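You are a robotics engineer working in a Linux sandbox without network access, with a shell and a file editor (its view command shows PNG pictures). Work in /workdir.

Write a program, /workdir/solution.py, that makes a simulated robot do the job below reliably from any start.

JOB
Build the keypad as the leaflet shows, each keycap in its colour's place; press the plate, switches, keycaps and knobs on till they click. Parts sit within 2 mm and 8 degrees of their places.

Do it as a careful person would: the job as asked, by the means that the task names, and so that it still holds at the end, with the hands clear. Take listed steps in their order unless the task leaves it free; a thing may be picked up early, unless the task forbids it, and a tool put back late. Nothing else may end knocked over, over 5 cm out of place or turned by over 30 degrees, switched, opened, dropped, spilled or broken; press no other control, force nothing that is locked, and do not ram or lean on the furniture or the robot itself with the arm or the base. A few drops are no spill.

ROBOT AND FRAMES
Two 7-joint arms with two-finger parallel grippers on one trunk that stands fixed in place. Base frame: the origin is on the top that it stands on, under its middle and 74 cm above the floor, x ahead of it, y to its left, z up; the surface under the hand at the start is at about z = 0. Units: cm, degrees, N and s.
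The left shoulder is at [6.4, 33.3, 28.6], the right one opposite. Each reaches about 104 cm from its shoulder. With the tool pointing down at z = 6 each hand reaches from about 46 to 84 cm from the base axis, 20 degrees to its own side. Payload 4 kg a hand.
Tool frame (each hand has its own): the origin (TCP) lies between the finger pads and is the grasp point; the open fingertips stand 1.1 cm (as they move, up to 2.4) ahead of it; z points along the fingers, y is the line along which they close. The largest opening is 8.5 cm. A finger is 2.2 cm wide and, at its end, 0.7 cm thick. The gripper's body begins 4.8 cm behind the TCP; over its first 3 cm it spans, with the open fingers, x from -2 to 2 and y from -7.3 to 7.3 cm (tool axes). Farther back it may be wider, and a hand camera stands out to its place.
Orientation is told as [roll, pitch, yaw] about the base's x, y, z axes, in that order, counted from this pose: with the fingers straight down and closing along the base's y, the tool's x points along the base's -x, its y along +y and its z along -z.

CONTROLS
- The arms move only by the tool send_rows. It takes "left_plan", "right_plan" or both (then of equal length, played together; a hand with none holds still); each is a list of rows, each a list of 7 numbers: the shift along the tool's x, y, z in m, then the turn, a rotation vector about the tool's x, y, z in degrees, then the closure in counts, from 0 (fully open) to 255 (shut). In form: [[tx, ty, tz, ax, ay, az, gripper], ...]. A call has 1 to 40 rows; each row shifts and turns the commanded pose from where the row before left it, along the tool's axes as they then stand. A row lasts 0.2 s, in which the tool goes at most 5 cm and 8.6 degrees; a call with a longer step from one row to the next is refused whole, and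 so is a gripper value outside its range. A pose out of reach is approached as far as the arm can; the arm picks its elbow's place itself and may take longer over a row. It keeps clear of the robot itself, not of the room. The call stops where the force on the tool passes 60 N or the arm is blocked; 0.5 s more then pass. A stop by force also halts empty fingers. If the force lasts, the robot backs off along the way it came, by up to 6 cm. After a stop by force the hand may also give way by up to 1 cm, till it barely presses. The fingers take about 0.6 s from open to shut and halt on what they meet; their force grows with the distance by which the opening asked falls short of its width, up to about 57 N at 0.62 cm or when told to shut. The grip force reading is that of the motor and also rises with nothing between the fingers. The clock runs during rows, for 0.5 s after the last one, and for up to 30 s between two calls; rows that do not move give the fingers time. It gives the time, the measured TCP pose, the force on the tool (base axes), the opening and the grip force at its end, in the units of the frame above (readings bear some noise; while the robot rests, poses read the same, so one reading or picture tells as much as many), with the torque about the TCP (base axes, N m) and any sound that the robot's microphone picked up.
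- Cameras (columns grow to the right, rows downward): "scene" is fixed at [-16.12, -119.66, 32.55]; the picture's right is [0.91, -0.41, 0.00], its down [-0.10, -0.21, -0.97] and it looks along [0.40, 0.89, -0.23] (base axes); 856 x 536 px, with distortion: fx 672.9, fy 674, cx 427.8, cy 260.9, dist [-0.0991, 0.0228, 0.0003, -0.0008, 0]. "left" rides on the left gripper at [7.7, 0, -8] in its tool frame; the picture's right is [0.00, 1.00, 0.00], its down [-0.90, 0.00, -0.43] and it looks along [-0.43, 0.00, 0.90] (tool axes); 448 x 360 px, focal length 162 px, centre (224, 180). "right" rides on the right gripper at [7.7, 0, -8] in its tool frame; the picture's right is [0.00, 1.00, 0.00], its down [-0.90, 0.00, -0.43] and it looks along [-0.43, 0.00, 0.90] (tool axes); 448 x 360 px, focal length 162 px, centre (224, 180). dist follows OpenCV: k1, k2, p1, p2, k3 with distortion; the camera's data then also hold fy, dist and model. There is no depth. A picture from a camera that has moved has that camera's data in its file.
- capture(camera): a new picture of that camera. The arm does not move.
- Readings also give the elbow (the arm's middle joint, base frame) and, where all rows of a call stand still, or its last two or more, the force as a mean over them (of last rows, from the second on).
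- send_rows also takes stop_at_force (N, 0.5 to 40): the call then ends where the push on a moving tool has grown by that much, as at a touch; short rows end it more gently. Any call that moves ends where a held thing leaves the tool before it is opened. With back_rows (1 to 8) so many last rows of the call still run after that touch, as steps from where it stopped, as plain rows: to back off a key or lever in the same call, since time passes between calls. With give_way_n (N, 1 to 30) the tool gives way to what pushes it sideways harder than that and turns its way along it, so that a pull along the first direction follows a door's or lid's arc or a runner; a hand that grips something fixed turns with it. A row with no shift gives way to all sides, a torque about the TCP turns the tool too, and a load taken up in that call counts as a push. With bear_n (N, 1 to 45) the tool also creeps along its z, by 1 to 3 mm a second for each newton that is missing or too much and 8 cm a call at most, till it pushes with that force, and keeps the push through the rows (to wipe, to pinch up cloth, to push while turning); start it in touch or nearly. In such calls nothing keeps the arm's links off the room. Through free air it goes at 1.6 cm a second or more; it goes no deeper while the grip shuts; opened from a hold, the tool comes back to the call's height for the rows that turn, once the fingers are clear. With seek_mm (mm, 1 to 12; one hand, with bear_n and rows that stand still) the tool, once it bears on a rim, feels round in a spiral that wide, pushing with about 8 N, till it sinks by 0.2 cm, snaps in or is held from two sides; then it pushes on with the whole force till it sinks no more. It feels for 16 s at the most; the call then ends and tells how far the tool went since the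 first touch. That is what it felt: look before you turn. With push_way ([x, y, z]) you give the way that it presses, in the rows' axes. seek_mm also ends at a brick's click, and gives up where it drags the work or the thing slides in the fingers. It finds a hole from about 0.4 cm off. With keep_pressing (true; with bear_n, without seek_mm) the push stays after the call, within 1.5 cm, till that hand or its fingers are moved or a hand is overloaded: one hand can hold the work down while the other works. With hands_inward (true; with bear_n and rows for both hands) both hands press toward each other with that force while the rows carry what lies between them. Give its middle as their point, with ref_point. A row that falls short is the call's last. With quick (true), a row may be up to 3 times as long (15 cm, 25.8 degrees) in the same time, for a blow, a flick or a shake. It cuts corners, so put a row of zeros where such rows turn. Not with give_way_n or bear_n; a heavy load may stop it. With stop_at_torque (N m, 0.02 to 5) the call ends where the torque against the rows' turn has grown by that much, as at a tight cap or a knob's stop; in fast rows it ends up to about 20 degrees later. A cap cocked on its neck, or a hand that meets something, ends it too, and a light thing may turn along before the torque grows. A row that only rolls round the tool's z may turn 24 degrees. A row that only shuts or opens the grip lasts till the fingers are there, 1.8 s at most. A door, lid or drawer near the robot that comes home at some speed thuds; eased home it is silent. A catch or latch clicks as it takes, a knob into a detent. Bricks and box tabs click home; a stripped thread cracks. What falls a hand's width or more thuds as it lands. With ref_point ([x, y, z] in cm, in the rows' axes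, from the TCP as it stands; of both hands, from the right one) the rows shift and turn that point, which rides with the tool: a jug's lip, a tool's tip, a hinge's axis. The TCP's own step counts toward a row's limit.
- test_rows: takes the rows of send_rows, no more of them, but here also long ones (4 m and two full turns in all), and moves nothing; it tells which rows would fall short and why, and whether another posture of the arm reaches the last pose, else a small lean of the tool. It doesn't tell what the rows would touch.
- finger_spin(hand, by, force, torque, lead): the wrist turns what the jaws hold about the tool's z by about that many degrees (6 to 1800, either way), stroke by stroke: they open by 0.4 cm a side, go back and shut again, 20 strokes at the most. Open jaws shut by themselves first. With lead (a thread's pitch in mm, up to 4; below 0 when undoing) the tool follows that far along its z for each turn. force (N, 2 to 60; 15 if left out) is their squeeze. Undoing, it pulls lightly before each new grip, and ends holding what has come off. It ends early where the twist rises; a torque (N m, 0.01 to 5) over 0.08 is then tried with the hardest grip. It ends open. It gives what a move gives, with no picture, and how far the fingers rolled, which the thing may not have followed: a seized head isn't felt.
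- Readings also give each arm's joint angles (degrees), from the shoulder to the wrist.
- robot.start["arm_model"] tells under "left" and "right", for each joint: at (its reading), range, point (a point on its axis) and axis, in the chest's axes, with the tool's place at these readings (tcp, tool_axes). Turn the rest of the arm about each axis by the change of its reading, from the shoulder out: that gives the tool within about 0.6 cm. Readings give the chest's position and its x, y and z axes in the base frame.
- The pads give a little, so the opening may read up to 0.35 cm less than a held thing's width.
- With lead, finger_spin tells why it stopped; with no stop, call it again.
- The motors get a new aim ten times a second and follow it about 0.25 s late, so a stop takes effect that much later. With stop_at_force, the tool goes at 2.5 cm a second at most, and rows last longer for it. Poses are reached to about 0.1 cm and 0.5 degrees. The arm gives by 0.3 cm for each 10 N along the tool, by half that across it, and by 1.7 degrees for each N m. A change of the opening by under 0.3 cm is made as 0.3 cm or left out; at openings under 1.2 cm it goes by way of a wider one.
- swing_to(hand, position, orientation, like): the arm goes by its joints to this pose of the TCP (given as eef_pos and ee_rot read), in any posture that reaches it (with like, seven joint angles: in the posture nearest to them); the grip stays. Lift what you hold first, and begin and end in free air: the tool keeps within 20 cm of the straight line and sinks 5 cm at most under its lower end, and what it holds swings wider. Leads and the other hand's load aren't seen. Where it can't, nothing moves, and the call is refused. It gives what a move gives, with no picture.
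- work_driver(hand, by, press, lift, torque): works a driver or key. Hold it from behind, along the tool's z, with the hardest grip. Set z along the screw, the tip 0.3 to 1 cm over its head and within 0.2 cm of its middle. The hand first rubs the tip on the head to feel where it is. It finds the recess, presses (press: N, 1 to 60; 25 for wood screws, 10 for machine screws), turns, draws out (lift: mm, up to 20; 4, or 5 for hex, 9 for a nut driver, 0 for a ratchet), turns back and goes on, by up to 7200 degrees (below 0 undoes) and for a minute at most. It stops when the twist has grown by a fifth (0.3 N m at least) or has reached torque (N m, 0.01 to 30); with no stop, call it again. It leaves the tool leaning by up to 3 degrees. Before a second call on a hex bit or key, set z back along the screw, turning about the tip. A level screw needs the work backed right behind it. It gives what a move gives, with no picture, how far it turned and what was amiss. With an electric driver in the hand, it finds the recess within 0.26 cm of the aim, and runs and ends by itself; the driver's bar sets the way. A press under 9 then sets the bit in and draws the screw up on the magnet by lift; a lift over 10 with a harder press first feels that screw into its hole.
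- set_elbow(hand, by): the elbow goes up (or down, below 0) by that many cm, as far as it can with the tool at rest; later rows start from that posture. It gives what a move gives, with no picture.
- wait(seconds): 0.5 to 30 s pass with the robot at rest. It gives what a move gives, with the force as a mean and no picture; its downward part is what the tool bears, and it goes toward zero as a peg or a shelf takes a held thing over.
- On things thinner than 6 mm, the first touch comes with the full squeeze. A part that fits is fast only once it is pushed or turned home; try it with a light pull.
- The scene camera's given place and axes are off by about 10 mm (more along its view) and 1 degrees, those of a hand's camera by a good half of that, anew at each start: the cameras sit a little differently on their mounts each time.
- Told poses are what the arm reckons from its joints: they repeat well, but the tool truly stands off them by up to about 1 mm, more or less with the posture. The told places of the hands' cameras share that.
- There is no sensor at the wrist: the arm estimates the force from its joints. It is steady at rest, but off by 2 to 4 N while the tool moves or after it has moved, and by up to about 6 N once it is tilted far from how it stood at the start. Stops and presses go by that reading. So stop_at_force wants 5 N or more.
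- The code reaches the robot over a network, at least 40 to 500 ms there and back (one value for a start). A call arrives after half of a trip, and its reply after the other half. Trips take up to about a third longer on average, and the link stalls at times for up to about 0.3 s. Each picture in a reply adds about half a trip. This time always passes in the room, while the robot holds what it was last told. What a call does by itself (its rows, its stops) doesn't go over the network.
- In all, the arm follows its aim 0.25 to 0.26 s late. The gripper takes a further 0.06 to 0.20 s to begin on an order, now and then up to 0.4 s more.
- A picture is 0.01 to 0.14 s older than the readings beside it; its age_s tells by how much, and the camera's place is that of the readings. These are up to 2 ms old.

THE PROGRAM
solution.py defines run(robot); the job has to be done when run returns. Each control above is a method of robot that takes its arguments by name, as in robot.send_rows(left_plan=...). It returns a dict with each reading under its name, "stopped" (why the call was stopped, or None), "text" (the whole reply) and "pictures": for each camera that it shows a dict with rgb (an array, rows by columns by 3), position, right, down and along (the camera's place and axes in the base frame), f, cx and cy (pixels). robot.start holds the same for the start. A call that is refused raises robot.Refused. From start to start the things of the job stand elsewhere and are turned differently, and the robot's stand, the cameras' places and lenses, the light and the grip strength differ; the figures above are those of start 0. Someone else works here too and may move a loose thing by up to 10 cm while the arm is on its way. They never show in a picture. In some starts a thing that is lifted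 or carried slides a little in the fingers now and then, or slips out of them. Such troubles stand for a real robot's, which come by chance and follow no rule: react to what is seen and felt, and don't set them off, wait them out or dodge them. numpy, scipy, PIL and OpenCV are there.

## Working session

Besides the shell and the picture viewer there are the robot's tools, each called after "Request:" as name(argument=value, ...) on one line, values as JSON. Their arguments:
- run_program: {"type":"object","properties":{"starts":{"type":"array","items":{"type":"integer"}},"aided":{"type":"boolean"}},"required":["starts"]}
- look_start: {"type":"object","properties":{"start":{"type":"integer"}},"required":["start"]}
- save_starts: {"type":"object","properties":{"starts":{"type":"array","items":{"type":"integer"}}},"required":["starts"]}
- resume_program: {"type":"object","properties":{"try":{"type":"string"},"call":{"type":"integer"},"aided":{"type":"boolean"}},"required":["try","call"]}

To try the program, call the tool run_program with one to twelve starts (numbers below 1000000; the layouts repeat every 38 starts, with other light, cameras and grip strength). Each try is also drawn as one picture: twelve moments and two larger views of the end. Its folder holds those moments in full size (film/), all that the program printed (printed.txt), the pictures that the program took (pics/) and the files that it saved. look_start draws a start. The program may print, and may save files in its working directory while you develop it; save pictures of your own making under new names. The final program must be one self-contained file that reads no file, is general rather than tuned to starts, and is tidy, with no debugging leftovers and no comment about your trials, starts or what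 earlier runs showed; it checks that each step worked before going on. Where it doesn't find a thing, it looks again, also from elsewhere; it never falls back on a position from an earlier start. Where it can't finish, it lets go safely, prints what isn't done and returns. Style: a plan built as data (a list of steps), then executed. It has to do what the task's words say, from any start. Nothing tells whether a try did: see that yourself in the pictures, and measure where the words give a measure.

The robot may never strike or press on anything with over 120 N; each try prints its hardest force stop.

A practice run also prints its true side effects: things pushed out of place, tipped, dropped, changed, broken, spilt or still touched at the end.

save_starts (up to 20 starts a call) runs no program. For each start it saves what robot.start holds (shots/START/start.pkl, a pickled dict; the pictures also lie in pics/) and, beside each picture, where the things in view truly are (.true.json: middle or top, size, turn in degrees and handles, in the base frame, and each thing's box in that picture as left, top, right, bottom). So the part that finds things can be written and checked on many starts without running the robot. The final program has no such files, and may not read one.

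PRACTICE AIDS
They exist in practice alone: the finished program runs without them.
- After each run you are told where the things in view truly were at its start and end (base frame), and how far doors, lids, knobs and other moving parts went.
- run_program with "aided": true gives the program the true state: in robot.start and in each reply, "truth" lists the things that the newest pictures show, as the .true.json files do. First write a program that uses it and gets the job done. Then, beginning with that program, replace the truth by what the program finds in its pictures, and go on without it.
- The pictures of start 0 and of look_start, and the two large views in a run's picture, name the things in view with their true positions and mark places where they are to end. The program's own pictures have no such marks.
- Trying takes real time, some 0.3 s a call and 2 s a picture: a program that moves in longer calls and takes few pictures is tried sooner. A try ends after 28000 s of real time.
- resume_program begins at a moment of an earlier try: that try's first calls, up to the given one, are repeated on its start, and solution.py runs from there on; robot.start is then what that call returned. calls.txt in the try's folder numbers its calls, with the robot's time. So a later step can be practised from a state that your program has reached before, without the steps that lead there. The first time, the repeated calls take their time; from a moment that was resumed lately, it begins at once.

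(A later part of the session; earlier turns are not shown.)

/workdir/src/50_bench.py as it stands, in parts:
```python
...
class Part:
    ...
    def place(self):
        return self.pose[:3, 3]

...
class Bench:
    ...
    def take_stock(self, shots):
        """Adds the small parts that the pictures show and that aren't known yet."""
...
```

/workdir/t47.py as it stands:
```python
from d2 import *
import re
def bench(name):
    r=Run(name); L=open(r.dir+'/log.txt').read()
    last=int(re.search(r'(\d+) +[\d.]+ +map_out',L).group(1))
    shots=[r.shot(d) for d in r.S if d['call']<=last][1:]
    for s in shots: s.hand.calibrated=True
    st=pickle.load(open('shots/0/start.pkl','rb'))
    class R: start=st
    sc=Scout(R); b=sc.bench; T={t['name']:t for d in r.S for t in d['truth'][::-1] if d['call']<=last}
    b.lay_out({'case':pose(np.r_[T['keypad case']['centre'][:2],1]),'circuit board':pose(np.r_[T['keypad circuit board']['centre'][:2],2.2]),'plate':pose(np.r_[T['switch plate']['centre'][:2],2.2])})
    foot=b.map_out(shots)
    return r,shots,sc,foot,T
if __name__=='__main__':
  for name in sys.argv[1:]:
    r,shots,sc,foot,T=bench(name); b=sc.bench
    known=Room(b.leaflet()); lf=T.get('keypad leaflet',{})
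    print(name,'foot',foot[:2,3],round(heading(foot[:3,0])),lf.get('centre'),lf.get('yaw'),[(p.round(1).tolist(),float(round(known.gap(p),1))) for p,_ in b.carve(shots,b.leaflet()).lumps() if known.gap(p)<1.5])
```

Request:
run_program(starts=[2,3,8,11,13,9,10,12,14,15,17,18], aided=true)

```text
start 2: the program did not end by itself; ended at 167 s after 62 calls; force stops 0; side effects: none; picture: runs/026_start2/film.png
truly, at the start (base frame, cm): keypad circuit board middle [31.3, -30.4, 3.5], turned -90.0 degrees; switch plate middle [31.3, -55.6, 2.5], turned -90.0 degrees; key switch middle [18.3, -9.4, 0.7], turned -78.0 degrees; key switch middle [17.8, -15.2, 1.9], turned -129.0 degrees; key switch middle [23.0, -17.1, 1.8], turned 164.0 degrees; key switch middle [34.6, -14.5, 1.9], turned -144.0 degrees; key switch middle [38.0, -21.2, 0.8], turned 19.0 degrees; key switch middle [15.1, -31.8, 0.7], turned 124.0 degrees; square keycap middle [28.2, -40.1, 1.6], turned 89.0 degrees; square keycap middle [28.0, -65.6, 1.6], turned -175.0 degrees; square keycap middle [31.9, -77.5, 0.6], turned 91.0 degrees; square keycap middle [16.7, -47.4, 1.6], turned 122.0 degrees; square keycap middle [27.1, -57.8, 1.6], turned 159.0 degrees; square keycap middle [16.4, -68.9, 1.6], turned -109.0 degrees; encoder knob middle [25.3, -11.5, 1.9], turned 34.0 degrees; encoder knob middle [15.0, -53.0, 1.0], turned 91.0 degrees
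truly, at the end (base frame, cm): keypad circuit board middle [31.3, -30.4, 3.5], turned -90.0 degrees; switch plate middle [31.3, -55.6, 2.5], turned -90.0 degrees; key switch middle [18.3, -9.4, 0.7], turned -78.0 degrees; key switch middle [17.8, -15.2, 1.9], turned -129.0 degrees; key switch middle [23.0, -17.1, 1.8], turned 164.0 degrees; key switch middle [34.6, -14.5, 1.9], turned -144.0 degrees; key switch middle [38.0, -21.2, 0.8], turned 19.0 degrees; key switch middle [15.1, -31.8, 0.7], turned 124.0 degrees; square keycap middle [28.2, -40.1, 1.6], turned 89.0 degrees; square keycap middle [28.0, -65.6, 1.6], turned -175.0 degrees; square keycap middle [31.9, -77.5, 0.6], turned 91.0 degrees; square keycap middle [16.7, -47.4, 1.6], turned 122.0 degrees; square keycap middle [27.1, -57.8, 1.6], turned 159.0 degrees; square keycap middle [16.4, -68.9, 1.6], turned -109.0 degrees; encoder knob middle [25.3, -11.5, 1.9], turned 34.0 degrees; encoder knob middle [15.0, -53.0, 1.0], turned 91.0 degrees

start 3: the program ran to its end; ended at 1479 s after 757 calls; force stops 0; side effects: none; picture: runs/026_start3/film.png
truly, at the start (base frame, cm): keypad circuit board middle [31.3, -30.4, 3.5], turned -90.0 degrees; switch plate middle [31.3, -55.6, 2.5], turned -90.0 degrees; key switch middle [16.6, -26.5, 1.9], turned -96.0 degrees; key switch middle [16.7, -8.1, 0.9], turned 81.0 degrees; key switch middle [37.6, -10.8, 0.7], turned -140.0 degrees; key switch middle [23.0, -9.6, 0.9], turned 158.0 degrees; key switch middle [26.2, -29.0, 1.9], turned -18.0 degrees; key switch middle [17.3, -44.6, 1.9], turned 4.0 degrees; square keycap middle [13.2, -56.0, 0.6], turned -67.0 degrees; square keycap middle [17.0, -48.3, 1.6], turned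 111.0 degrees; square keycap middle [23.6, -76.9, 0.6], turned 165.0 degrees; square keycap middle [17.2, -76.0, 1.0], turned 69.0 degrees; square keycap middle [27.3, -45.0, 1.6], turned 171.0 degrees; square keycap middle [28.6, -40.5, 1.6], turned -85.0 degrees; encoder knob middle [20.8, -24.2, 1.9], turned 59.0 degrees; encoder knob middle [20.6, -63.5, 1.9], turned 153.0 degrees
truly, at the end (base frame, cm): keypad circuit board middle [21.7, -43.0, 3.5], turned -90.0 degrees; switch plate middle [21.6, -43.0, 2.6], turned -90.0 degrees; key switch middle [21.6, -41.9, 3.0], turned 0.0 degrees; key switch middle [21.6, -48.2, 3.0], turned 1.0 degrees; key switch middle [21.6, -39.8, 3.0], turned 0.0 degrees; key switch middle [21.6, -44.0, 3.0], turned -90.0 degrees; key switch middle [21.6, -46.1, 3.0], turned -90.0 degrees; square keycap middle [21.6, -37.7, 4.1], turned 180.0 degrees; square keycap middle [21.6, -39.8, 4.1], turned 0.0 degrees; square keycap middle [21.6, -41.9, 4.1], turned 0.0 degrees; square keycap middle [21.6, -44.0, 4.1], turned 90.0 degrees; square keycap middle [21.6, -46.1, 4.1], turned -180.0 degrees; square keycap middle [21.6, -48.2, 4.1], turned -90.0 degrees; encoder knob middle [21.7, -34.8, 4.4], turned 16.0 degrees; encoder knob middle [21.7, -51.2, 4.4], turned -114.0 degrees; address label middle [19.8, -85.5, 7.5], turned -90.0 degrees
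red keycap at +1.1: the keycap isn't where it should be
the keypad is built
calls 755 shots 125 sim 1479 cpu 202 real 2286

start 8: the program ran to its end; ended at 1812 s after 760 calls; force stops 0; side effects: none; picture: runs/026_start8/film.png
truly, at the start (base frame, cm): keypad circuit board middle [31.3, -30.4, 3.5], turned -90.0 degrees; switch plate middle [31.3, -55.6, 2.5], turned -90.0 degrees; key switch middle [36.1, -20.2, 0.8], turned -2.0 degrees; key switch middle [22.5, -22.3, 1.9], turned -105.0 degrees; key switch middle [13.8, -43.7, 0.7], turned 110.0 degrees; key switch middle [18.2, -8.3, 0.8], turned 83.0 degrees; key switch middle [13.2, -22.1, 0.7], turned -68.0 degrees; key switch middle [13.9, -50.1, 0.7], turned -157.0 degrees; square keycap middle [27.8, -74.5, 1.6], turned -71.0 degrees; square keycap middle [28.5, -38.7, 1.6], turned -26.0 degrees; square keycap middle [24.1, -76.3, 0.9], turned -167.0 degrees; square keycap middle [35.9, -74.2, 1.0], turned 93.0 degrees; square keycap middle [34.6, -77.9, 0.6], turned 7.0 degrees; square keycap middle [24.7, -64.3, 1.6], turned 88.0 degrees; encoder knob middle [31.9, -9.6, 0.9], turned -11.0 degrees; encoder knob middle [17.8, -67.9, 1.9], turned 138.0 degrees
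truly, at the end (base frame, cm): keypad circuit board middle [21.7, -43.0, 3.5], turned -90.0 degrees; switch plate middle [21.7, -43.0, 2.6], turned -90.0 degrees; key switch middle [36.2, -21.4, 0.7], turned -2.0 degrees; key switch middle [21.7, -39.9, 3.0], turned 180.0 degrees; key switch middle [21.7, -44.1, 3.0], turned 0.0 degrees; key switch middle [21.7, -37.8, 3.0], turned -90.0 degrees; key switch middle [21.7, -42.0, 3.0], turned 90.0 degrees; key switch middle [21.7, -46.2, 3.0], turned 180.0 degrees; square keycap middle [27.8, -74.5, 1.6], turned -71.0 degrees; square keycap middle [28.5, -38.7, 1.6], turned -26.0 degrees; square keycap middle [24.1, -76.3, 0.9], turned -167.0 degrees; square keycap middle [35.9, -74.2, 1.0], turned 92.0 degrees; square keycap middle [34.6, -77.9, 0.6], turned 7.0 degrees; square keycap middle [24.7, -64.3, 1.6], turned 88.0 degrees; encoder knob middle [31.9, -9.6, 0.9], turned -11.0 degrees; encoder knob middle [17.8, -67.9, 1.9], turned 138.0 degrees
switch at +1.1: the switch isn't where it should be
switch at -5.2: no hand gets at the switch
switch at -5.2: no hand gets at the switch
switch at -5.2: no hand gets at the switch
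switch at -5.2: no hand gets at the switch
switch at -5.2: no hand gets at the switch
switch at -5.2: no hand gets at the switch
switch at -5.2: no hand gets at the switch
switch at -5.2: no hand gets at the switch
switch at -5.2: no hand gets at the switch
switch at -5.2: no hand gets at the switch
switch at -5.2: no hand gets at the switch
the switch at -5.2 can't be fitted
not done: switch at -5.2, green keycap at +5.2, yellow keycap at +3.2, red keycap at +1.1, blue keycap at -1.1, purple keycap at -3.2, orange keycap at -5.2, knob at +8.2, knob at -8.2
calls 759 shots 180 sim 1812 cpu 545 real 2542

start 11: the program ran to its end; ended at 959 s after 481 calls; force stops 0; side effects: none; picture: runs/026_start11/film.png
truly, at the start (base frame, cm): keypad circuit board middle [31.3, -30.4, 3.5], turned -90.0 degrees; switch plate middle [31.3, -55.6, 2.5], turned -90.0 degrees; key switch middle [21.9, -12.6, 1.9], turned 70.0 degrees; key switch middle [20.4, -24.0, 1.9], turned -132.0 degrees; key switch middle [17.5, -8.8, 0.9], turned 52.0 degrees; key switch middle [33.6, -9.8, 0.8], turned -100.0 degrees; key switch middle [14.8, -23.1, 0.9], turned 1.0 degrees; key switch middle [13.1, -41.9, 0.7], turned 98.0 degrees; square keycap middle [14.7, -76.6, 0.6], turned -133.0 degrees; square keycap middle [16.5, -68.3, 1.6], turned 35.0 degrees; square keycap middle [22.6, -76.3, 0.6], turned 57.0 degrees; square keycap middle [28.2, -49.7, 1.6], turned 92.0 degrees; square keycap middle [34.7, -74.5, 1.6], turned -43.0 degrees; square keycap middle [27.0, -76.2, 0.6], turned 70.0 degrees; encoder knob middle [27.5, -12.2, 1.9], turned 49.0 degrees; encoder knob middle [28.0, -72.3, 1.9], turned -147.0 degrees
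truly, at the end (base frame, cm): keypad circuit board middle [21.6, -43.0, 3.5], turned -90.0 degrees; switch plate middle [21.6, -43.0, 2.6], turned -90.0 degrees; key switch middle [21.6, -37.8, 3.0], turned -90.0 degrees; key switch middle [21.7, -46.2, 3.0], turned -180.0 degrees; key switch middle [21.6, -44.1, 3.0], turned 90.0 degrees; key switch middle [21.6, -39.9, 3.0], turned -90.0 degrees; key switch middle [21.6, -42.0, 3.0], turned 90.0 degrees; key switch middle [13.6, -39.8, 0.7], turned 101.0 degrees; square keycap middle [14.7, -76.6, 0.6], turned -133.0 degrees; square keycap middle [16.5, -68.3, 1.6], turned 35.0 degrees; square keycap middle [22.6, -76.3, 0.6], turned 57.0 degrees; square keycap middle [28.2, -49.7, 1.6], turned 92.0 degrees; square keycap middle [34.7, -74.5, 1.6], turned -43.0 degrees; square keycap middle [27.0, -76.2, 0.6], turned 70.0 degrees; encoder knob middle [27.5, -12.2, 1.9], turned 49.0 degrees; encoder knob middle [28.0, -72.3, 1.9], turned -147.0 degrees
circuit board: the circuit board doesn't sit right
switch at +5.2: it slips out of the fingers
switch at +3.2: the switch isn't where it should be
switch at -5.2: the fingers miss the switch
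switch at -5.2: the left arm falls short
switch at -5.2: the switch isn't to be found
switch at -5.2: the switch isn't to be found
switch at -5.2: the switch isn't to be found
switch at -5.2: the switch isn't to be found
switch at -5.2: the switch isn't to be found
switch at -5.2: the switch isn't to be found
switch at -5.2: the switch isn't to be found
switch at -5.2: the switch isn't to be found
switch at -5.2: the switch isn't to be found
switch at -5.2: the switch isn't to be found
the switch at -5.2 can't be fitted
not done: switch at -5.2, green keycap at +5.2, yellow keycap at +3.2, red keycap at +1.1, blue keycap at -1.1, purple keycap at -3.2, orange keycap at -5.2, knob at +8.2, knob at -8.2
calls 481 shots 107 sim 959 cpu 200 real 1372

start 13: the program ran to its end; ended at 1860 s after 882 calls; force stops 0; side effects: none; picture: runs/026_start13/film.png
truly, at the start (base frame, cm): keypad circuit board middle [31.3, -30.4, 3.5], turned -90.0 degrees; switch plate middle [31.3, -55.6, 2.5], turned -90.0 degrees; key switch middle [18.1, -8.1, 0.9], turned -30.0 degrees; key switch middle [16.9, -37.6, 1.9], turned 98.0 degrees; key switch middle [17.1, -29.2, 1.9], turned 76.0 degrees; key switch middle [26.6, -39.9, 1.9], turned 162.0 degrees; key switch middle [14.6, -28.0, 0.7], turned -134.0 degrees; key switch middle [14.8, -44.3, 0.9], turned 92.0 degrees; square keycap middle [16.3, -54.7, 1.6], turned -68.0 degrees; square keycap middle [30.7, -68.9, 1.6], turned -33.0 degrees; square keycap middle [32.0, -76.3, 0.6], turned 137.0 degrees; square keycap middle [27.3, -73.0, 1.6], turned 89.0 degrees; square keycap middle [32.2, -43.2, 1.6], turned 50.0 degrees; square keycap middle [37.4, -69.2, 0.6], turned -96.0 degrees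; encoder knob middle [28.7, -8.8, 1.0], turned -176.0 degrees; encoder knob middle [15.6, -75.6, 0.9], turned 105.0 degrees
truly, at the end (base frame, cm): keypad circuit board middle [21.8, -43.1, 3.5], turned -90.0 degrees; switch plate middle [21.7, -43.1, 2.6], turned -90.0 degrees; key switch middle [21.7, -42.1, 3.0], turned 0.0 degrees; key switch middle [21.7, -44.2, 3.0], turned 90.0 degrees; key switch middle [21.7, -48.4, 3.0], turned 90.0 degrees; key switch middle [21.7, -46.3, 3.0], turned 90.0 degrees; square keycap middle [21.8, -37.9, 4.1], turned 1.0 degrees; square keycap middle [21.7, -40.0, 4.1], turned 0.0 degrees; square keycap middle [21.7, -42.1, 4.1], turned -1.0 degrees; square keycap middle [21.7, -44.2, 4.1], turned -180.0 degrees; square keycap middle [21.7, -46.3, 4.1], turned 91.0 degrees; square keycap middle [21.7, -48.4, 4.1], turned 90.0 degrees; encoder knob middle [21.8, -51.3, 4.4], turned 12.0 degrees; encoder knob middle [21.8, -34.9, 4.4], turned -7.0 degrees; address label middle [19.8, -85.5, 7.5], turned -90.0 degrees; label feeder middle [24.6, -85.5, 3.8], turned -90.0 degrees
switch at -3.2: it slips out of the fingers
yellow keycap at +3.2: the keycap doesn't go in
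yellow keycap at +3.2: the right hand finds no free way
the keypad is built
calls 862 shots 135 sim 1860 cpu 233 real 2679

start 9: the program ran to its end; ended at 1603 s after 672 calls; force stops 0; side effects: none; picture: runs/026_start9/film.png
truly, at the start (base frame, cm): keypad circuit board middle [31.3, -30.4, 3.5], turned -90.0 degrees; switch plate middle [31.3, -55.6, 2.5], turned -90.0 degrees; key switch middle [31.6, -15.8, 1.9], turned 93.0 degrees; key switch middle [17.2, -27.1, 1.9], turned 19.0 degrees; key switch middle [29.1, -13.0, 1.9], turned 95.0 degrees; key switch middle [14.6, -21.2, 0.8], turned -99.0 degrees; key switch middle [26.9, -23.7, 1.9], turned -166.0 degrees; key switch middle [17.6, -56.2, 1.9], turned -56.0 degrees; square keycap middle [28.8, -34.8, 1.6], turned 156.0 degrees; square keycap middle [27.2, -69.6, 1.6], turned -106.0 degrees; square keycap middle [16.4, -72.9, 1.6], turned 55.0 degrees; square keycap middle [27.9, -76.8, 0.6], turned -95.0 degrees; square keycap middle [31.9, -40.8, 1.6], turned -139.0 degrees; square keycap middle [30.7, -69.8, 1.6], turned 108.0 degrees; encoder knob middle [21.2, -29.7, 1.9], turned 4.0 degrees; encoder knob middle [16.4, -46.3, 1.9], turned -128.0 degrees
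truly, at the end (base frame, cm): keypad circuit board middle [21.8, -43.0, 3.5], turned -90.0 degrees; switch plate middle [21.8, -43.0, 2.6], turned -90.0 degrees; key switch middle [21.8, -39.9, 3.0], turned -180.0 degrees; key switch middle [21.8, -44.1, 3.0], turned 90.0 degrees; key switch middle [21.8, -37.8, 3.0], turned -90.0 degrees; key switch middle [21.8, -48.3, 3.0], turned -180.0 degrees; key switch middle [21.8, -42.0, 3.0], turned 90.0 degrees; key switch middle [21.8, -46.2, 3.0], turned -90.0 degrees; square keycap middle [21.8, -37.8, 4.1], turned 90.0 degrees; square keycap middle [21.8, -39.9, 4.1], turned 180.0 degrees; square keycap middle [21.8, -42.0, 4.1], turned 89.0 degrees; square keycap middle [21.8, -44.1, 4.1], turned 91.0 degrees; square keycap middle [21.8, -46.2, 4.1], turned -180.0 degrees; square keycap middle [21.8, -48.3, 4.1], turned 90.0 degrees; encoder knob middle [21.8, -34.8, 4.4], turned 3.0 degrees; encoder knob middle [21.8, -51.2, 4.4], turned 175.0 degrees
circuit board: it slips out of the fingers
red keycap at +1.1: the keycap doesn't go in
the keypad is built
calls 666 shots 114 sim 1603 cpu 151 real 2463

start 10: the program ran to its end; ended at 1467 s after 727 calls; force stops 0; side effects: none; picture: runs/026_start10/film.png
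truly, at the start (base frame, cm): keypad circuit board middle [31.3, -30.4, 3.5], turned -90.0 degrees; switch plate middle [31.3, -55.6, 2.5], turned -90.0 degrees; key switch middle [26.1, -30.4, 1.9], turned -1.0 degrees; key switch middle [22.7, -9.0, 0.7], turned -165.0 degrees; key switch middle [27.8, -22.2, 1.8], turned 10.0 degrees; key switch middle [15.9, -9.8, 0.9], turned -81.0 degrees; key switch middle [22.3, -25.3, 1.9], turned -18.0 degrees; key switch middle [27.0, -15.8, 1.9], turned -16.0 degrees; square keycap middle [17.4, -70.0, 1.6], turned 104.0 degrees; square keycap middle [23.4, -73.5, 1.6], turned -12.0 degrees; square keycap middle [14.3, -50.3, 0.9], turned 75.0 degrees; square keycap middle [28.1, -38.6, 1.6], turned 133.0 degrees; square keycap middle [30.7, -43.2, 1.6], turned 173.0 degrees; square keycap middle [16.9, -62.9, 1.6], turned 73.0 degrees; encoder knob middle [29.2, -72.7, 1.9], turned -15.0 degrees; address label middle [19.8, -85.5, 7.5], turned -90.0 degrees
truly, at the end (base frame, cm): keypad circuit board middle [21.7, -43.1, 3.5], turned -90.0 degrees; switch plate middle [21.7, -43.1, 2.6], turned -90.0 degrees; key switch middle [21.7, -44.2, 3.0], turned 90.0 degrees; key switch middle [21.7, -46.3, 3.0], turned 0.0 degrees; key switch middle [21.7, -48.4, 3.0], turned 90.0 degrees; key switch middle [21.7, -37.9, 3.0], turned 90.0 degrees; key switch middle [21.7, -42.1, 3.0], turned -90.0 degrees; key switch middle [21.7, -40.0, 3.0], turned 90.0 degrees; square keycap middle [21.7, -37.9, 4.1], turned 180.0 degrees; square keycap middle [21.7, -40.0, 4.1], turned -180.0 degrees; square keycap middle [21.7, -42.1, 4.1], turned 91.0 degrees; square keycap middle [21.7, -44.2, 4.1], turned 1.0 degrees; square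 keycap middle [21.7, -46.3, 4.1], turned 180.0 degrees; square keycap middle [21.7, -48.4, 4.1], turned 90.0 degrees; encoder knob middle [21.7, -51.3, 4.4], turned -163.0 degrees; encoder knob middle [21.7, -34.9, 4.4], turned 107.0 degrees
the keypad is built
calls 724 shots 122 sim 1467 cpu 192 real 2344

start 12: the program ran to its end; ended at 1652 s after 716 calls; force stops 0; side effects: none; picture: runs/026_start12/film.png
truly, at the start (base frame, cm): keypad circuit board middle [31.3, -30.4, 3.5], turned -90.0 degrees; switch plate middle [31.3, -55.6, 2.5], turned -90.0 degrees; key switch middle [23.1, -15.1, 1.8], turned 98.0 degrees; key switch middle [12.2, -16.5, 0.7], turned -32.0 degrees; key switch middle [15.4, -9.9, 0.9], turned -102.0 degrees; key switch middle [36.0, -17.4, 0.9], turned -85.0 degrees; key switch middle [30.7, -11.2, 1.9], turned 96.0 degrees; key switch middle [21.7, -9.7, 0.9], turned 49.0 degrees; square keycap middle [26.7, -76.8, 0.9], turned 107.0 degrees; square keycap middle [36.1, -72.6, 0.6], turned 85.0 degrees; square keycap middle [31.0, -68.9, 1.6], turned 164.0 degrees; square keycap middle [18.0, -69.6, 1.6], turned 78.0 degrees; square keycap middle [17.1, -61.6, 1.6], turned -63.0 degrees; encoder knob middle [36.0, -8.1, 0.9], turned -63.0 degrees; encoder knob middle [24.7, -56.6, 1.9], turned -40.0 degrees; address label middle [19.8, -85.5, 7.5], turned -90.0 degrees
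truly, at the end (base frame, cm): keypad circuit board middle [21.7, -43.1, 3.5], turned -90.0 degrees; switch plate middle [21.7, -43.1, 2.6], turned -90.0 degrees; key switch middle [21.7, -44.1, 3.0], turned -180.0 degrees; key switch middle [21.7, -48.3, 3.0], turned 90.0 degrees; key switch middle [21.7, -39.9, 3.0], turned 90.0 degrees; key switch middle [21.7, -46.2, 3.0], turned -180.0 degrees; key switch middle [21.7, -42.0, 3.0], turned 90.0 degrees; key switch middle [21.7, -37.8, 3.0], turned -90.0 degrees; square keycap middle [21.7, -37.8, 4.1], turned 90.0 degrees; square keycap middle [21.7, -39.9, 4.1], turned -178.0 degrees; square keycap middle [21.7, -42.0, 4.1], turned -180.0 degrees; square keycap middle [21.7, -44.1, 4.1], turned -90.0 degrees; square keycap middle [21.7, -46.2, 4.1], turned -179.0 degrees; square keycap middle [21.7, -48.3, 4.1], turned 0.0 degrees; encoder knob middle [21.7, -34.9, 4.4], turned 46.0 degrees; encoder knob middle [21.7, -51.3, 4.4], turned -36.0 degrees
purple keycap at -3.2: the right hand finds no free way
the keypad is built
calls 713 shots 132 sim 1652 cpu 191 real 2504

start 14: the program ran to its end; ended at 1097 s after 516 calls; force stops 0; side effects: none; picture: runs/026_start14/film.png
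truly, at the start (base frame, cm): keypad circuit board middle [31.3, -30.4, 3.5], turned -90.0 degrees; switch plate middle [31.3, -55.6, 2.5], turned -90.0 degrees; key switch middle [20.1, -9.3, 0.9], turned 12.0 degrees; key switch middle [19.2, -29.3, 1.9], turned 18.0 degrees; key switch middle [30.2, -15.8, 1.9], turned -87.0 degrees; key switch middle [14.8, -30.3, 0.8], turned 84.0 degrees; key switch middle [26.5, -13.7, 1.9], turned 36.0 degrees; key switch middle [20.5, -13.5, 1.7], turned -130.0 degrees; square keycap middle [27.9, -61.6, 1.6], turned 137.0 degrees; square keycap middle [16.9, -53.5, 1.6], turned 51.0 degrees; square keycap middle [16.0, -77.7, 0.6], turned -8.0 degrees; square keycap middle [14.8, -71.9, 0.6], turned 105.0 degrees; square keycap middle [27.2, -53.6, 1.6], turned 17.0 degrees; square keycap middle [28.3, -42.6, 1.6], turned 147.0 degrees; encoder knob middle [35.4, -8.5, 0.9], turned 79.0 degrees; encoder knob middle [19.3, -63.3, 1.9], turned -83.0 degrees
truly, at the end (base frame, cm): keypad circuit board middle [21.7, -43.1, 3.5], turned -90.0 degrees; switch plate middle [21.7, -43.1, 2.6], turned -90.0 degrees; key switch middle [21.7, -44.1, 3.0], turned 0.0 degrees; key switch middle [21.7, -42.0, 3.0], turned -180.0 degrees; key switch middle [21.7, -46.2, 3.0], turned -180.0 degrees; key switch middle [21.7, -39.9, 3.0], turned -90.0 degrees; square keycap middle [21.7, -37.8, 4.1], turned 90.0 degrees; square keycap middle [21.7, -39.9, 4.1], turned 90.0 degrees; square keycap middle [14.8, -71.9, 0.6], turned 105.0 degrees; square keycap middle [27.2, -53.6, 1.6], turned 17.0 degrees; encoder knob middle [19.3, -63.3, 1.9], turned -83.0 degrees; address label middle [19.8, -85.5, 7.5], turned -90.0 degrees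; label feeder middle [24.6, -85.5, 3.8], turned -90.0 degrees; badge tin middle [27.0, -3.0, 0.9], turned -100.0 degrees; keypad case middle [21.7, -43.1, 1.9], turned -90.0 degrees; dice pack middle [19.0, -3.0, 0.9], turned -86.0 degrees
red keycap at +1.1: the keycap isn't where it should be
blue keycap at -1.1: the keycap isn't to be found
blue keycap at -1.1: the keycap isn't to be found
blue keycap at -1.1: the keycap isn't to be found
blue keycap at -1.1: the keycap isn't to be found
blue keycap at -1.1: the keycap isn't to be found
blue keycap at -1.1: the keycap isn't to be found
blue keycap at -1.1: the keycap isn't to be found
blue keycap at -1.1: the keycap isn't to be found
blue keycap at -1.1: the keycap isn't to be found
blue keycap at -1.1: the keycap isn't to be found
blue keycap at -1.1: the keycap isn't to be found
blue keycap at -1.1: the keycap isn't to be found
the blue keycap at -1.1 can't be fitted
not done: blue keycap at -1.1, purple keycap at -3.2, orange keycap at -5.2, knob at +8.2, knob at -8.2
calls 514 shots 90 sim 1097 cpu 163 real 1637

start 15: the program ran to its end; ended at 1425 s after 705 calls; force stops 0; side effects: none; picture: runs/026_start15/film.png
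truly, at the start (base frame, cm): keypad circuit board middle [31.3, -30.4, 3.5], turned -90.0 degrees; switch plate middle [31.3, -55.6, 2.5], turned -90.0 degrees; key switch middle [14.8, -34.4, 0.7], turned -72.0 degrees; key switch middle [19.4, -18.8, 2.5], turned -63.0 degrees; key switch middle [15.2, -17.3, 1.0], turned 54.0 degrees; key switch middle [20.5, -24.6, 1.8], turned 177.0 degrees; key switch middle [24.3, -8.8, 0.7], turned 180.0 degrees; key switch middle [24.5, -26.0, 2.2], turned -90.0 degrees; square keycap middle [23.4, -61.7, 1.6], turned 29.0 degrees; square keycap middle [16.1, -44.5, 1.6], turned -86.0 degrees; square keycap middle [16.3, -66.3, 1.6], turned 3.0 degrees; square keycap middle [15.0, -49.9, 0.6], turned -96.0 degrees; square keycap middle [30.8, -42.7, 1.6], turned -47.0 degrees; square keycap middle [26.8, -41.1, 1.6], turned 10.0 degrees; encoder knob middle [31.7, -11.8, 1.9], turned 44.0 degrees; encoder knob middle [18.0, -76.3, 1.2], turned 159.0 degrees
truly, at the end (base frame, cm): keypad circuit board middle [21.8, -43.1, 3.5], turned -90.0 degrees; switch plate middle [21.7, -43.1, 2.6], turned -90.0 degrees; key switch middle [21.7, -48.3, 3.0], turned 91.0 degrees; key switch middle [21.7, -46.2, 3.0], turned -89.0 degrees; key switch middle [21.7, -44.1, 3.0], turned 0.0 degrees; key switch middle [21.7, -42.0, 3.0], turned 180.0 degrees; square keycap middle [21.7, -37.8, 4.1], turned 91.0 degrees; square keycap middle [21.7, -39.9, 4.1], turned -90.0 degrees; square keycap middle [21.7, -42.0, 4.1], turned 90.0 degrees; square keycap middle [21.7, -44.1, 4.1], turned -180.0 degrees; square keycap middle [21.7, -46.2, 4.1], turned -90.0 degrees; square keycap middle [21.7, -48.3, 4.1], turned -90.0 degrees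; encoder knob middle [21.8, -34.9, 4.4], turned 64.0 degrees; encoder knob middle [21.8, -51.3, 4.4], turned -21.0 degrees; address label middle [19.8, -85.5, 7.5], turned -90.0 degrees; label feeder middle [24.6, -85.5, 3.8], turned -90.0 degrees
knob at -8.2: the knob isn't where it should be
the keypad is built
calls 701 shots 119 sim 1424 cpu 183 real 2157

start 17: the program ran to its end; ended at 2042 s after 859 calls; force stops 0; side effects: none; picture: runs/026_start17/film.png
truly, at the start (base frame, cm): keypad circuit board middle [31.3, -30.4, 3.5], turned -90.0 degrees; switch plate middle [31.3, -55.6, 2.5], turned -90.0 degrees; key switch middle [28.6, -11.2, 1.9], turned -40.0 degrees; key switch middle [25.7, -29.3, 1.9], turned -41.0 degrees; key switch middle [29.0, -16.3, 1.9], turned 64.0 degrees; key switch middle [37.3, -13.3, 0.8], turned -168.0 degrees; square keycap middle [19.1, -74.0, 1.6], turned -12.0 degrees; square keycap middle [13.3, -52.4, 0.6], turned -105.0 degrees; square keycap middle [27.8, -43.2, 1.6], turned -21.0 degrees; square keycap middle [32.9, -74.0, 1.6], turned -149.0 degrees; square keycap middle [26.5, -53.7, 1.6], turned 116.0 degrees; square keycap middle [14.9, -78.3, 0.6], turned -37.0 degrees; encoder knob middle [17.1, -36.3, 1.9], turned -2.0 degrees; encoder knob middle [22.9, -65.9, 1.9], turned -23.0 degrees; keypad leaflet middle [45.0, -43.0, 13.3], turned -90.0 degrees; keypad kit board middle [25.5, -43.0, 1.1], turned -90.0 degrees
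truly, at the end (base frame, cm): keypad circuit board middle [21.8, -43.0, 3.5], turned -90.0 degrees; switch plate middle [21.7, -43.0, 2.6], turned -90.0 degrees; key switch middle [21.8, -37.7, 3.0], turned 180.0 degrees; key switch middle [21.7, -41.9, 3.0], turned 90.0 degrees; key switch middle [21.7, -48.2, 3.0], turned 0.0 degrees; key switch middle [21.7, -44.0, 3.0], turned 90.0 degrees; key switch middle [21.8, -39.8, 3.0], turned 0.0 degrees; key switch middle [21.7, -46.1, 3.0], turned -90.0 degrees; square keycap middle [21.8, -37.7, 4.1], turned 90.0 degrees; square keycap middle [21.8, -39.8, 4.1], turned 0.0 degrees; square keycap middle [21.7, -41.9, 4.1], turned 3.0 degrees; square keycap middle [21.7, -44.0, 4.1], turned -90.0 degrees; square keycap middle [21.7, -46.1, 4.1], turned -180.0 degrees; square keycap middle [21.7, -48.2, 4.1], turned 90.0 degrees; encoder knob middle [21.8, -34.8, 4.4], turned -56.0 degrees; encoder knob middle [21.7, -51.2, 4.4], turned 67.0 degrees
switch at +1.1: the left arm falls short
orange keycap at -5.2: the keycap isn't where it should be
the keypad is built
calls 854 shots 136 sim 2042 cpu 210 real 2911

start 18: the program ran to its end; ended at 2459 s after 1110 calls; force stops 0; side effects: pad cap orange on the floor; picture: runs/026_start18/film.png
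truly, at the start (base frame, cm): keypad circuit board middle [31.3, -30.4, 3.5], turned -90.0 degrees; switch plate middle [31.3, -55.6, 2.5], turned -90.0 degrees; key switch middle [21.2, -14.2, 1.9], turned 88.0 degrees; key switch middle [16.2, -30.5, 1.9], turned -46.0 degrees; key switch middle [24.3, -58.9, 1.9], turned -109.0 degrees; key switch middle [21.7, -8.7, 0.9], turned -14.0 degrees; key switch middle [34.9, -9.7, 0.9], turned 133.0 degrees; key switch middle [18.0, -12.3, 1.9], turned 51.0 degrees; square keycap middle [28.0, -52.6, 1.6], turned 152.0 degrees; square keycap middle [21.3, -62.9, 1.6], turned -123.0 degrees; square keycap middle [23.6, -74.8, 1.6], turned -99.0 degrees; square keycap middle [13.6, -53.2, 0.6], turned -179.0 degrees; square keycap middle [34.0, -77.5, 0.6], turned -71.0 degrees; encoder knob middle [36.3, -16.6, 1.0], turned 89.0 degrees; encoder knob middle [28.4, -74.5, 1.9], turned 173.0 degrees; badge tin middle [27.0, -3.0, 0.9], turned -100.0 degrees
truly, at the end (base frame, cm): keypad circuit board middle [21.7, -43.0, 3.5], turned -90.0 degrees; switch plate middle [21.7, -43.1, 2.6], turned -90.0 degrees; key switch middle [21.7, -48.3, 3.0], turned -90.0 degrees; key switch middle [21.7, -37.8, 3.0], turned 0.0 degrees; square keycap middle [21.7, -37.8, 4.1], turned -180.0 degrees; square keycap middle [21.7, -39.9, 4.1], turned -90.0 degrees; square keycap middle [21.7, -42.0, 4.1], turned 90.0 degrees; square keycap middle [21.7, -44.1, 4.1], turned 91.0 degrees; square keycap middle [21.7, -46.2, 4.1], turned 0.0 degrees; encoder knob middle [36.3, -16.6, 1.0], turned 89.0 degrees; encoder knob middle [28.4, -74.5, 1.9], turned 173.0 degrees; address label middle [19.8, -85.5, 7.5], turned -90.0 degrees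; lead plug middle [16.4, 13.6, 0.7], turned -90.0 degrees; label feeder middle [24.6, -85.5, 3.8], turned -90.0 degrees; badge tin middle [27.0, -3.0, 0.9], turned -100.0 degrees; dice pack middle [19.0, -3.0, 0.9], turned -86.0 degrees
circuit board: it slips out of the fingers
switch at -5.2: it slips out of the fingers
orange keycap at -5.2: the fingers miss the keycap
orange keycap at -5.2: it slips out of the fingers
orange keycap at -5.2: it slips out of the fingers
orange keycap at -5.2: the keycap isn't to be found
orange keycap at -5.2: the keycap isn't to be found
orange keycap at -5.2: the keycap isn't to be found
orange keycap at -5.2: the keycap isn't to be found
orange keycap at -5.2: the keycap isn't to be found
orange keycap at -5.2: the keycap isn't to be found
orange keycap at -5.2: the keycap isn't to be found
orange keycap at -5.2: the keycap isn't to be found
orange keycap at -5.2: the keycap isn't to be found
the orange keycap at -5.2 can't be fitted
not done: orange keycap at -5.2, knob at +8.2, knob at -8.2
calls 1108 shots 282 sim 2459 cpu 348 real 3104
```

```bash
cd /workdir; cat runs/026_start2/printed.txt | tail -5; tail -3 runs/026_start2/log.txt | cut -c1-250; tail -3 runs/026_start2/calls.txt | cut -c1-200; ls runs/026_start2; echo; grep -n "dislodge" -B14 -A6 runs/026_start8/log.txt | head -40 | sed 's/TRUE //; s/  */ /g' | cut -c1-190
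```

```text
  13   42.9     swing = POSTURE OFF [-15.   0. -15.  -0.  -0.   0.   0.] 
  62  167.0   map_out = [ 35.16 -42.81   0.  ] (6s)
60 164.9 s capture
61 167.0 s send_rows
62 167.1 s capture
calls.txt
film
film.png
log.txt
pics
printed.txt
solution.py

253- 595 1361.7 bear = 3.033333333333333 {} tip [ 21.68 -45.55 4.07] F [-0.8 0.9 3.3] w 0.00 
254- 596 1362.9 fit =========== switch at -5.2
255- 596 1362.9 inspect inspect switch [ 36.18 -20.15 0.81]
256- 603 1377.2 inspect = True right [ 36.18 -20.12 0.82] t35 y91 err [0.08 0.08 0.02] t31 y-2.0 
257- 603 1377.2 inspect inspect None [ 30.97 -11.74 1.65]
258- 610 1402.5 inspect = False right [ 30.97 -11.74 1.65] t0 y0 
259- 610 1402.5 inspect inspect None [ 3.21 -18.98 3.25]
260- 618 1427.3 detour = 4 
261- 622 1445.6 inspect = False right [ 3.21 -18.98 3.25] t0 y0 (5s)
262- 622 1445.6 inspect inspect None [ 34.96 -22.24 2.15]
263- 630 1461.7 inspect = False right [ 34.96 -22.24 2.15] t0 y0 (4s)
264- 630 1461.7 inspect inspect None [ 34.71 -71.74 2.15]
265- 630 1461.7 detour = 4 
266- 641 1481.9 inspect = False right [ 34.71 -71.74 2.15] t0 y0 (7s)
267: 641 1481.9 dislodge 
268- 642 1488.0 detour = 4 
269- 648 1504.5 feel = False off [-0.03 -0.01 0. ] F [0. 0.2 0.9] w 0.00 
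270- 649 1507.3 feel = False off [ 0.05 0.02 -0.01] F [-1.7 0.8 -1.5] w 0.00 
271: 650 1508.8 dislodge = True [ 39.08 -20.1 0.82] 
272- 650 1508.8 inspect inspect switch [ 39.08 -20.1 0.82]
273- 650 1508.8 detour = 3 
274- 656 1522.9 detour = 3 
275- 662 1538.1 search_round search [ 39.08 -20.1 0.82]
276- 673 1561.1 take_stock = yellow[ 29 -39 1] orange[ 25 -64 0] green[ 28 -75 2] kn[ 18 -68 1] kn[ 32 -10 2] blue[ 36 -74 38] purple[ 35 -78 2] red[ 24 -76 93] sw[ 36 -21 107] purple?[22 -6
277- 673 1561.1 inspect = False left [ 39.08 -20.1 0.82] t35 y91 err [2.88 1.3 0.12] t107 y-2.0 (18s)
278- 673 1561.1 inspect inspect switch [ 36.21 -21.28 0.77]
279- 678 1578.4 inspect = True left [ 36.23 -21.25 0.74] t110 y-3 err [0.03 0.14 0.04] t107 y-2.0 
280- 678 1578.4 inspect inspect None [ 12.96 -31.48 3.25]
281- 680 1587.7 detour = 3 
282- 684 1593.8 detour = 3 
283- 688 1602.0 inspect = False left [ 12.96 -31.48 3.25] t0 y0 (5s)
284- 688 1602.0 inspect inspect None [21.97 -2.48 3.25]
285- 696 1618.8 inspect = False left [21.97 -2.48 3.25] t0 y0 (4s)
286- 696 1618.8 inspect inspect None [28.47 -5.24 2.65]
287- 702 1628.8 inspect = False left [28.47 -5.24 2.65] t0 y0 (6s)
288- 702 1628.8 inspect inspect None [21.97 -5.73 2.65]
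289- 710 1641.7 inspect = False left [21.97 -5.73 2.65] t0 y0 (5s)
290: 710 1641.7 dislodge 
291: 710 1641.7 dislodge = False [ 36.23 -21.25 0.74] 
292- 710 1641.7 TROUBLE in advance no hand gets at the switch 
```

```bash
cd /workdir && free -m; cat /sys/fs/cgroup/memory.max /sys/fs/cgroup/memory.peak /sys/fs/cgroup/memory.events 2>/dev/null; dmesg 2>/dev/null | tail -3; cat > t49.py <<'EOF'
from t47 import *
import resource
def mem(s): print(s,resource.getrusage(resource.RUSAGE_SELF).ru_maxrss//1024,'MB')
mem('start')
r,shots,sc,foot,T=bench('023_start2'); b=sc.bench; mem('map')
t=time.time(); b.take_stock(shots); mem('stock'); print(time.time()-t,[(p.kind and p.kind.name,p.place.round(1).tolist(),round(p.tilt)) for p in b.loose])
EOF
./py t49.py
```

```text
               total        used        free      shared  buff/cache   available
Mem:            3984         371        3594          13         246        3613
Swap:              0           0           0
start 83 MB
map 470 MB
stock 470 MB
31.33573603630066 [('circuit board', [31.3, -30.4, 2.2], 0), ('plate', [31.3, -55.6, 2.2], 0), ('keycap', [28.2, -40.1, 1.6], 1), ('switch', [23.1, -17.1, 1.9], 34), ('knob', [25.3, -11.5, 1.9], 0), ('keycap', [27.1, -57.8, 1.6], 1), ('switch', [34.6, -14.4, 1.9], 4), ('keycap', [28.0, -65.6, 1.6], 2), ('switch', [15.1, -31.8, 0.8], 102), ('knob', [15.0, -53.1, 1.1], 90), ('keycap', [31.9, -77.5, 0.6], 178), ('keycap', [16.7, -47.4, 1.6], 0), ('switch', [17.8, -15.1, 2.0], 29), ('keycap', [16.4, -69.0, 1.5], 1), ('switch', [18.3, -9.4, 0.7], 111), ('switch', [38.1, -21.2, 0.8], 131)]
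```

```bash
cd /workdir && grep -n "=== orange" runs/026_start18/log.txt; ./lg 026_start18 640 830 200 | awk '/=== orange/{p=1} p' | head -75
```

```text
324: 629 1325.9  fit =========== orange keycap at -5.2
```

```bash
cd /workdir && ./lg 026_start18 629 780 200 | head -80
```

```text
 629 1325.9 sight_keypad = [21.73 -43.07 0.99] y-0.01 match 1.00 
 629 1325.9 measure = [21.73 -46.2 4.09] t2 y90 err [0.03 -0. -0.02] t0 y0.0 | moved [-0.02 0.05 -0.02 1.13 1.11 0.52] | gains [3.2 3.1] 
 629 1325.9 fit =========== orange keycap at -5.2
 638 1349.4 inspect = True right [34.14 -77.31 0.89] t24 y18 err [0.13 0.19 0.28] t0 y-71.0 
 638 1349.4 take right open 2.4 [34.63 -78.2 3.16] y-162 l2 s24 -> [31.96 -68.63 4.03] y90 l0 s0 release 0 rest 0
 641 1362.2 measure = [33.95 -77.55 0.88] t21 y-154 err [-0.05 -0.05 0.27] t0 y-71.0 | moved [-0.19 -0.24 -0.01 -1.13 -3.08 7.93] | gains [1.2 2.9] 
 643 1367.5 feel = False off [-0.05 0.01 -0.05] F [1.1 -1.7 3. ] w 2.44 
 644 1368.6 TROUBLE in take the fingers miss the keycap 
 644 1368.6 recover 
 655 1383.4 inspect = True right [33.88 -77.3 0.55] t0 y26 err [0.08 -0. -0.06] t0 y-64.0 
 655 1383.4 take right* open 3.5 [34.94 -77.91 2.64] y150 l5 s0 -> [31.96 -69.74 3.74] y90 l5 s0 release 0 rest 0
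 660 1405.5 measure = [33.89 -77.31 0.55] t1 y26 err [0.09 -0.01 -0.06] t0 y-64.0 | moved [0.01 -0.01 0. 0.49 -0.22 0.24] | gains [3.8 3.1] 
 662 1410.4 feel = False off [-0.09 0.04 0. ] F [1. -0.6 0.9] w 3.52 
 665 1414.6 take = opening 1.76 
 665 1414.6 lay_down [31.96 -68.53 1.65]
 667 1426.9 ! swing_to stopped (right hand): the held thing left the tool; the commanded pose is now the measured one
 667 1426.9 TROUBLE in swing it slips out of the fingers 
 667 1426.9 recover 
 669 1429.2 lay_down [33.88 -77.3 0.55]
 672 1445.8 feel = False off [-0.05 -0.03 -0.01] F [0.5 0.4 0.6] w 0.88 
 681 1459.3 detour = 3 
 686 1473.2 search_round search [33.88 -77.3 0.55]
 698 1491.7 take_stock = kn[28 -75 1] kn[36 -17 91] purple[32 -32 35] orange[40 -76 178] kn[11 -90 99] kn[8 -88 33] 
 698 1491.7 inspect = False right [33.88 -77.3 0.55] t0 y26 err [-6.12 -0.9 -0.06] t180 y178.0 (13s)
 702 1501.2 inspect = True right [40.05 -76.44 0.54] t180 y-2 err [0.05 -0.04 -0.05] t180 y178.0 
 702 1501.2 take right open 2.9 [39. -76.41 2.87] y178 l-20 s0 -> [30.46 -45.15 3.27] y90 l60 s0 release 100 rest 93
 703 1510.2 detour = 4 
 709 1522.2 measure = [40.08 -76.43 0.54] t179 y-1 err [0.08 -0.03 -0.05] t180 y178.0 | moved [0.02 0.02 0. -0.45 0.13 0.55] | gains [4.2 2.8] 
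 711 1527.0 feel = False off [-0.04 0.03 0. ] F [0.7 -0.6 0.6] w 2.84 
 713 1530.4 take = opening 1.80 
 713 1530.4 lay_down [30.46 -43.03 1.85]
 715 1535.5 ! swing_to stopped (right hand): the held thing left the tool; the commanded pose is now the measured one heard: thud
 715 1535.5 TROUBLE in swing it slips out of the fingers 
 715 1535.5 recover 
 716 1536.5 ! send_rows heard: thud, thud
 722 1544.5 detour = 4 
 726 1551.5 detour = 3 
 730 1561.3 search_round search [39.83 -72.95 0.54]
 740 1576.8 take_stock = kn[28 -75 1] kn[36 -17 91] purple[32 -32 35] kn[11 -90 99] kn[8 -88 33] 
 740 1576.8 inspect = False right [39.83 -72.95 0.54] t180 y-2 err [18.13 -28.85 -3.55] t0 y91.0 (9s)
 740 1576.8 detour = 3 
 749 1594.9 search_round search [31.67 -32.11 2.4 ]
 759 1616.3 take_stock = kn[28 -75 1] kn[36 -17 91] kn[11 -90 99] kn[8 -88 33] purple?[19 -7 0] orange?[32 -48 0] yellow?[28 -7 0] orange?[30 -53 0] (4s)
 759 1616.3 inspect = False right [31.67 -32.11 2.4 ] t35 y159 err [9.96 5.68 -1.71] t0 y-180.0 (10s)
 765 1631.9 inspect = False right [31.91 -47.53 2.15] t0 y0 (6s)
 773 1649.0 inspect = False right [29.66 -52.53 2.65] t0 y0 (5s)
 777 1656.7 inspect = True right [28.39 -74.51 1.85] t0 y0 err [-0.01 -0.01 -0.06] t0 y173.0 
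```

```bash
cd /workdir && for f in runs/0{19,2[0-6]}_*/log.txt; do grep -H "left the tool" $f | sed 's/runs.//; s/.log.txt//; s/the commanded pose is now the measured one//; s/  */ /g' | cut -c1-150; done; ./lg 026_start18 63 100 200 | head -24;  ./lg 026_start9 60 100 200 | head -24
```

```text
021_start1: 664 1298.7 ! send_rows stopped in row 7 (right hand): the held thing left the tool; 
021_start1: 664 1298.7 TROUBLE in travel stopped in row 7 (right hand): the held thing left the tool; 
023_start11: 671 1415.7 ! send_rows stopped in row 6 (right hand): the held thing left the tool; 
023_start13: 268 649.4 ! send_rows stopped in row 40 (right hand): the held thing left the tool; 
026_start11: 166 355.0 ! swing_to stopped (left hand): the held thing left the tool; heard: thud
026_start13: 298 652.5 ! swing_to stopped (right hand): the held thing left the tool; 
026_start18: 72 219.4 ! send_rows stopped in row 5 (left hand): the held thing left the tool; 
026_start18: 355 758.6 ! send_rows stopped in row 4 (right hand): the held thing left the tool; 
026_start18: 667 1426.9 ! swing_to stopped (right hand): the held thing left the tool; 
026_start18: 715 1535.5 ! swing_to stopped (right hand): the held thing left the tool; heard: thud
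026_start9: 73 240.6 ! send_rows stopped in row 3 (left hand): the held thing left the tool; 
 63 201.2 inspect = True left [31.28 -30.36 2.18] t0 y0 err [-0.02 0.04 -0.02] t0 y-90.0 
 63 201.2 take left open 5.5 [31.28 -30.29 4.39] y-90 l15 s0 -> [21.65 -42.96 4.39] y-90 l15 s-0 SEAT
 67 211.6 measure = [31.29 -30.37 2.2 ] t0 y-0 err [-0.02 0.04 -0. ] t0 y-90.0 | moved [0. -0. 0.02 0.06 -0.11 -0.03] | match 0.93 
 69 215.2 feel = False off [0.01 0.01 -0.03] F [0.6 0. 2.5] w 5.52 
 71 217.7 take = opening 4.40 
 72 219.4 ! send_rows stopped in row 5 (left hand): the held thing left the tool; the commanded pose is now the measured one
 72 219.4 TROUBLE in travel it slips out of the fingers 
 72 219.4 recover 
 86 236.2 inspect = True left [29.33 -35.5 2.06] t11 y-2 err [-0.01 0.09 0.04] t11 y-93.0 
 86 236.2 take left open 5.5 [28.92 -35.28 4.23] y-96 l18 s-11 -> [21.65 -42.96 4.39] y-90 l15 s-0 SEAT
 89 240.1 measure = [29.29 -35.5 2.07] t11 y-2 err [-0.05 0.1 0.05] t11 y-93.0 | moved [-0.04 0.01 0.01 0.04 0.09 0.01] | match 0.90 
 91 244.2 feel = False off [0.02 0. -0.09] F [-0.8 -1.4 2.6] w 5.48 
 93 246.9 take = opening 4.40 
 95 248.6 measure = [27.67 -43. 3.85] t1 y0 err [-0.01 0.11 0.05] t1 y-90.0 | moved [-0.01 -0.03 0.06 -0.54 0.96 -0.1 ] | match 0.87 
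 95 248.6 sight_keypad = [21.63 -42.99 0.97] y0.06 match 0.83 
 61 185.8 map_out = [35.16 -42.86 0. ] (6s)
 61 185.8 take_stock = ci[31 -30 0] pl[31 -56 0] kn[21 -30 2] sw[27 -24 1] sw[32 -16 1] sw[17 -27 2] kn[16 -46 2] green[29 -35 3] sw[18 -56 3] sw[15 -21 54] yellow[27 -70 0] orange[31 -70 0] sw[29 -13
 61 185.8 get_to_know = ('green', 'yellow', 'red', 'blue', 'purple', 'orange') keypad [21.66 -43.11 0.99] y-0 l0 s-0 mounts [array([0.48, 0.59, -0.03]), array([0.55, 0.22, 0.62])] (66s)
 61 185.8 fit =========== circuit board
 65 221.7 inspect = True left [31.29 -30.48 2.19] t0 y-0 err [-0.01 -0.08 -0.01] t0 y-90.0 
 65 221.7 take left open 5.5 [31.29 -30.41 4.4 ] y-90 l15 s0 -> [21.66 -43.04 4.41] y-90 l15 s-0 SEAT
 69 232.9 measure = [31.28 -30.46 2.19] t0 y-0 err [-0.02 -0.06 -0.01] t0 y-90.0 | moved [-0.01 0.02 -0. 0.04 -0.01 0.03] | match 0.94 
 71 237.2 feel = False off [0.02 0.06 -0.02] F [-1.4 0.2 1.1] w 5.52 
 73 240.6 ! send_rows stopped in row 3 (left hand): the held thing left the tool; the commanded pose is now the measured one
 73 240.6 TROUBLE in take it slips out of the fingers 
 73 240.6 recover 
 81 250.7 inspect = True left [31.31 -30.47 2.17] t0 y0 err [0. -0.07 -0.03] t0 y-90.0 
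 81 250.7 take right open 5.5 [31.3 -30.71 4.43] y90 l20 s0 -> [21.66 -43.36 4.45] y90 l20 s0 SEAT
 81 250.7 detour = 3 
 88 271.1 measure = [31.24 -30.43 2.18] t0 y0 err [-0.07 -0.03 -0.02] t0 y-90.0 | moved [-0.07 0.04 0.01 0.06 0.01 -0.02] | match 0.93 
 90 275.4 feel = False off [-0.03 0.05 -0.01] F [0.4 0.3 0.6] w 5.52 
 92 278.2 take = opening 4.40 
 96 283.7 measure = [27.59 -43. 3.88] t1 y-0 err [-0.04 0.01 -0.02] t1 y-90.0 | moved [-0.03 0.07 0.04 -0.1 -1.26 -0.32] | match 0.85 
 96 283.7 sight_keypad = [21.58 -42.98 0.97] y-0.08 match 0.88 
```

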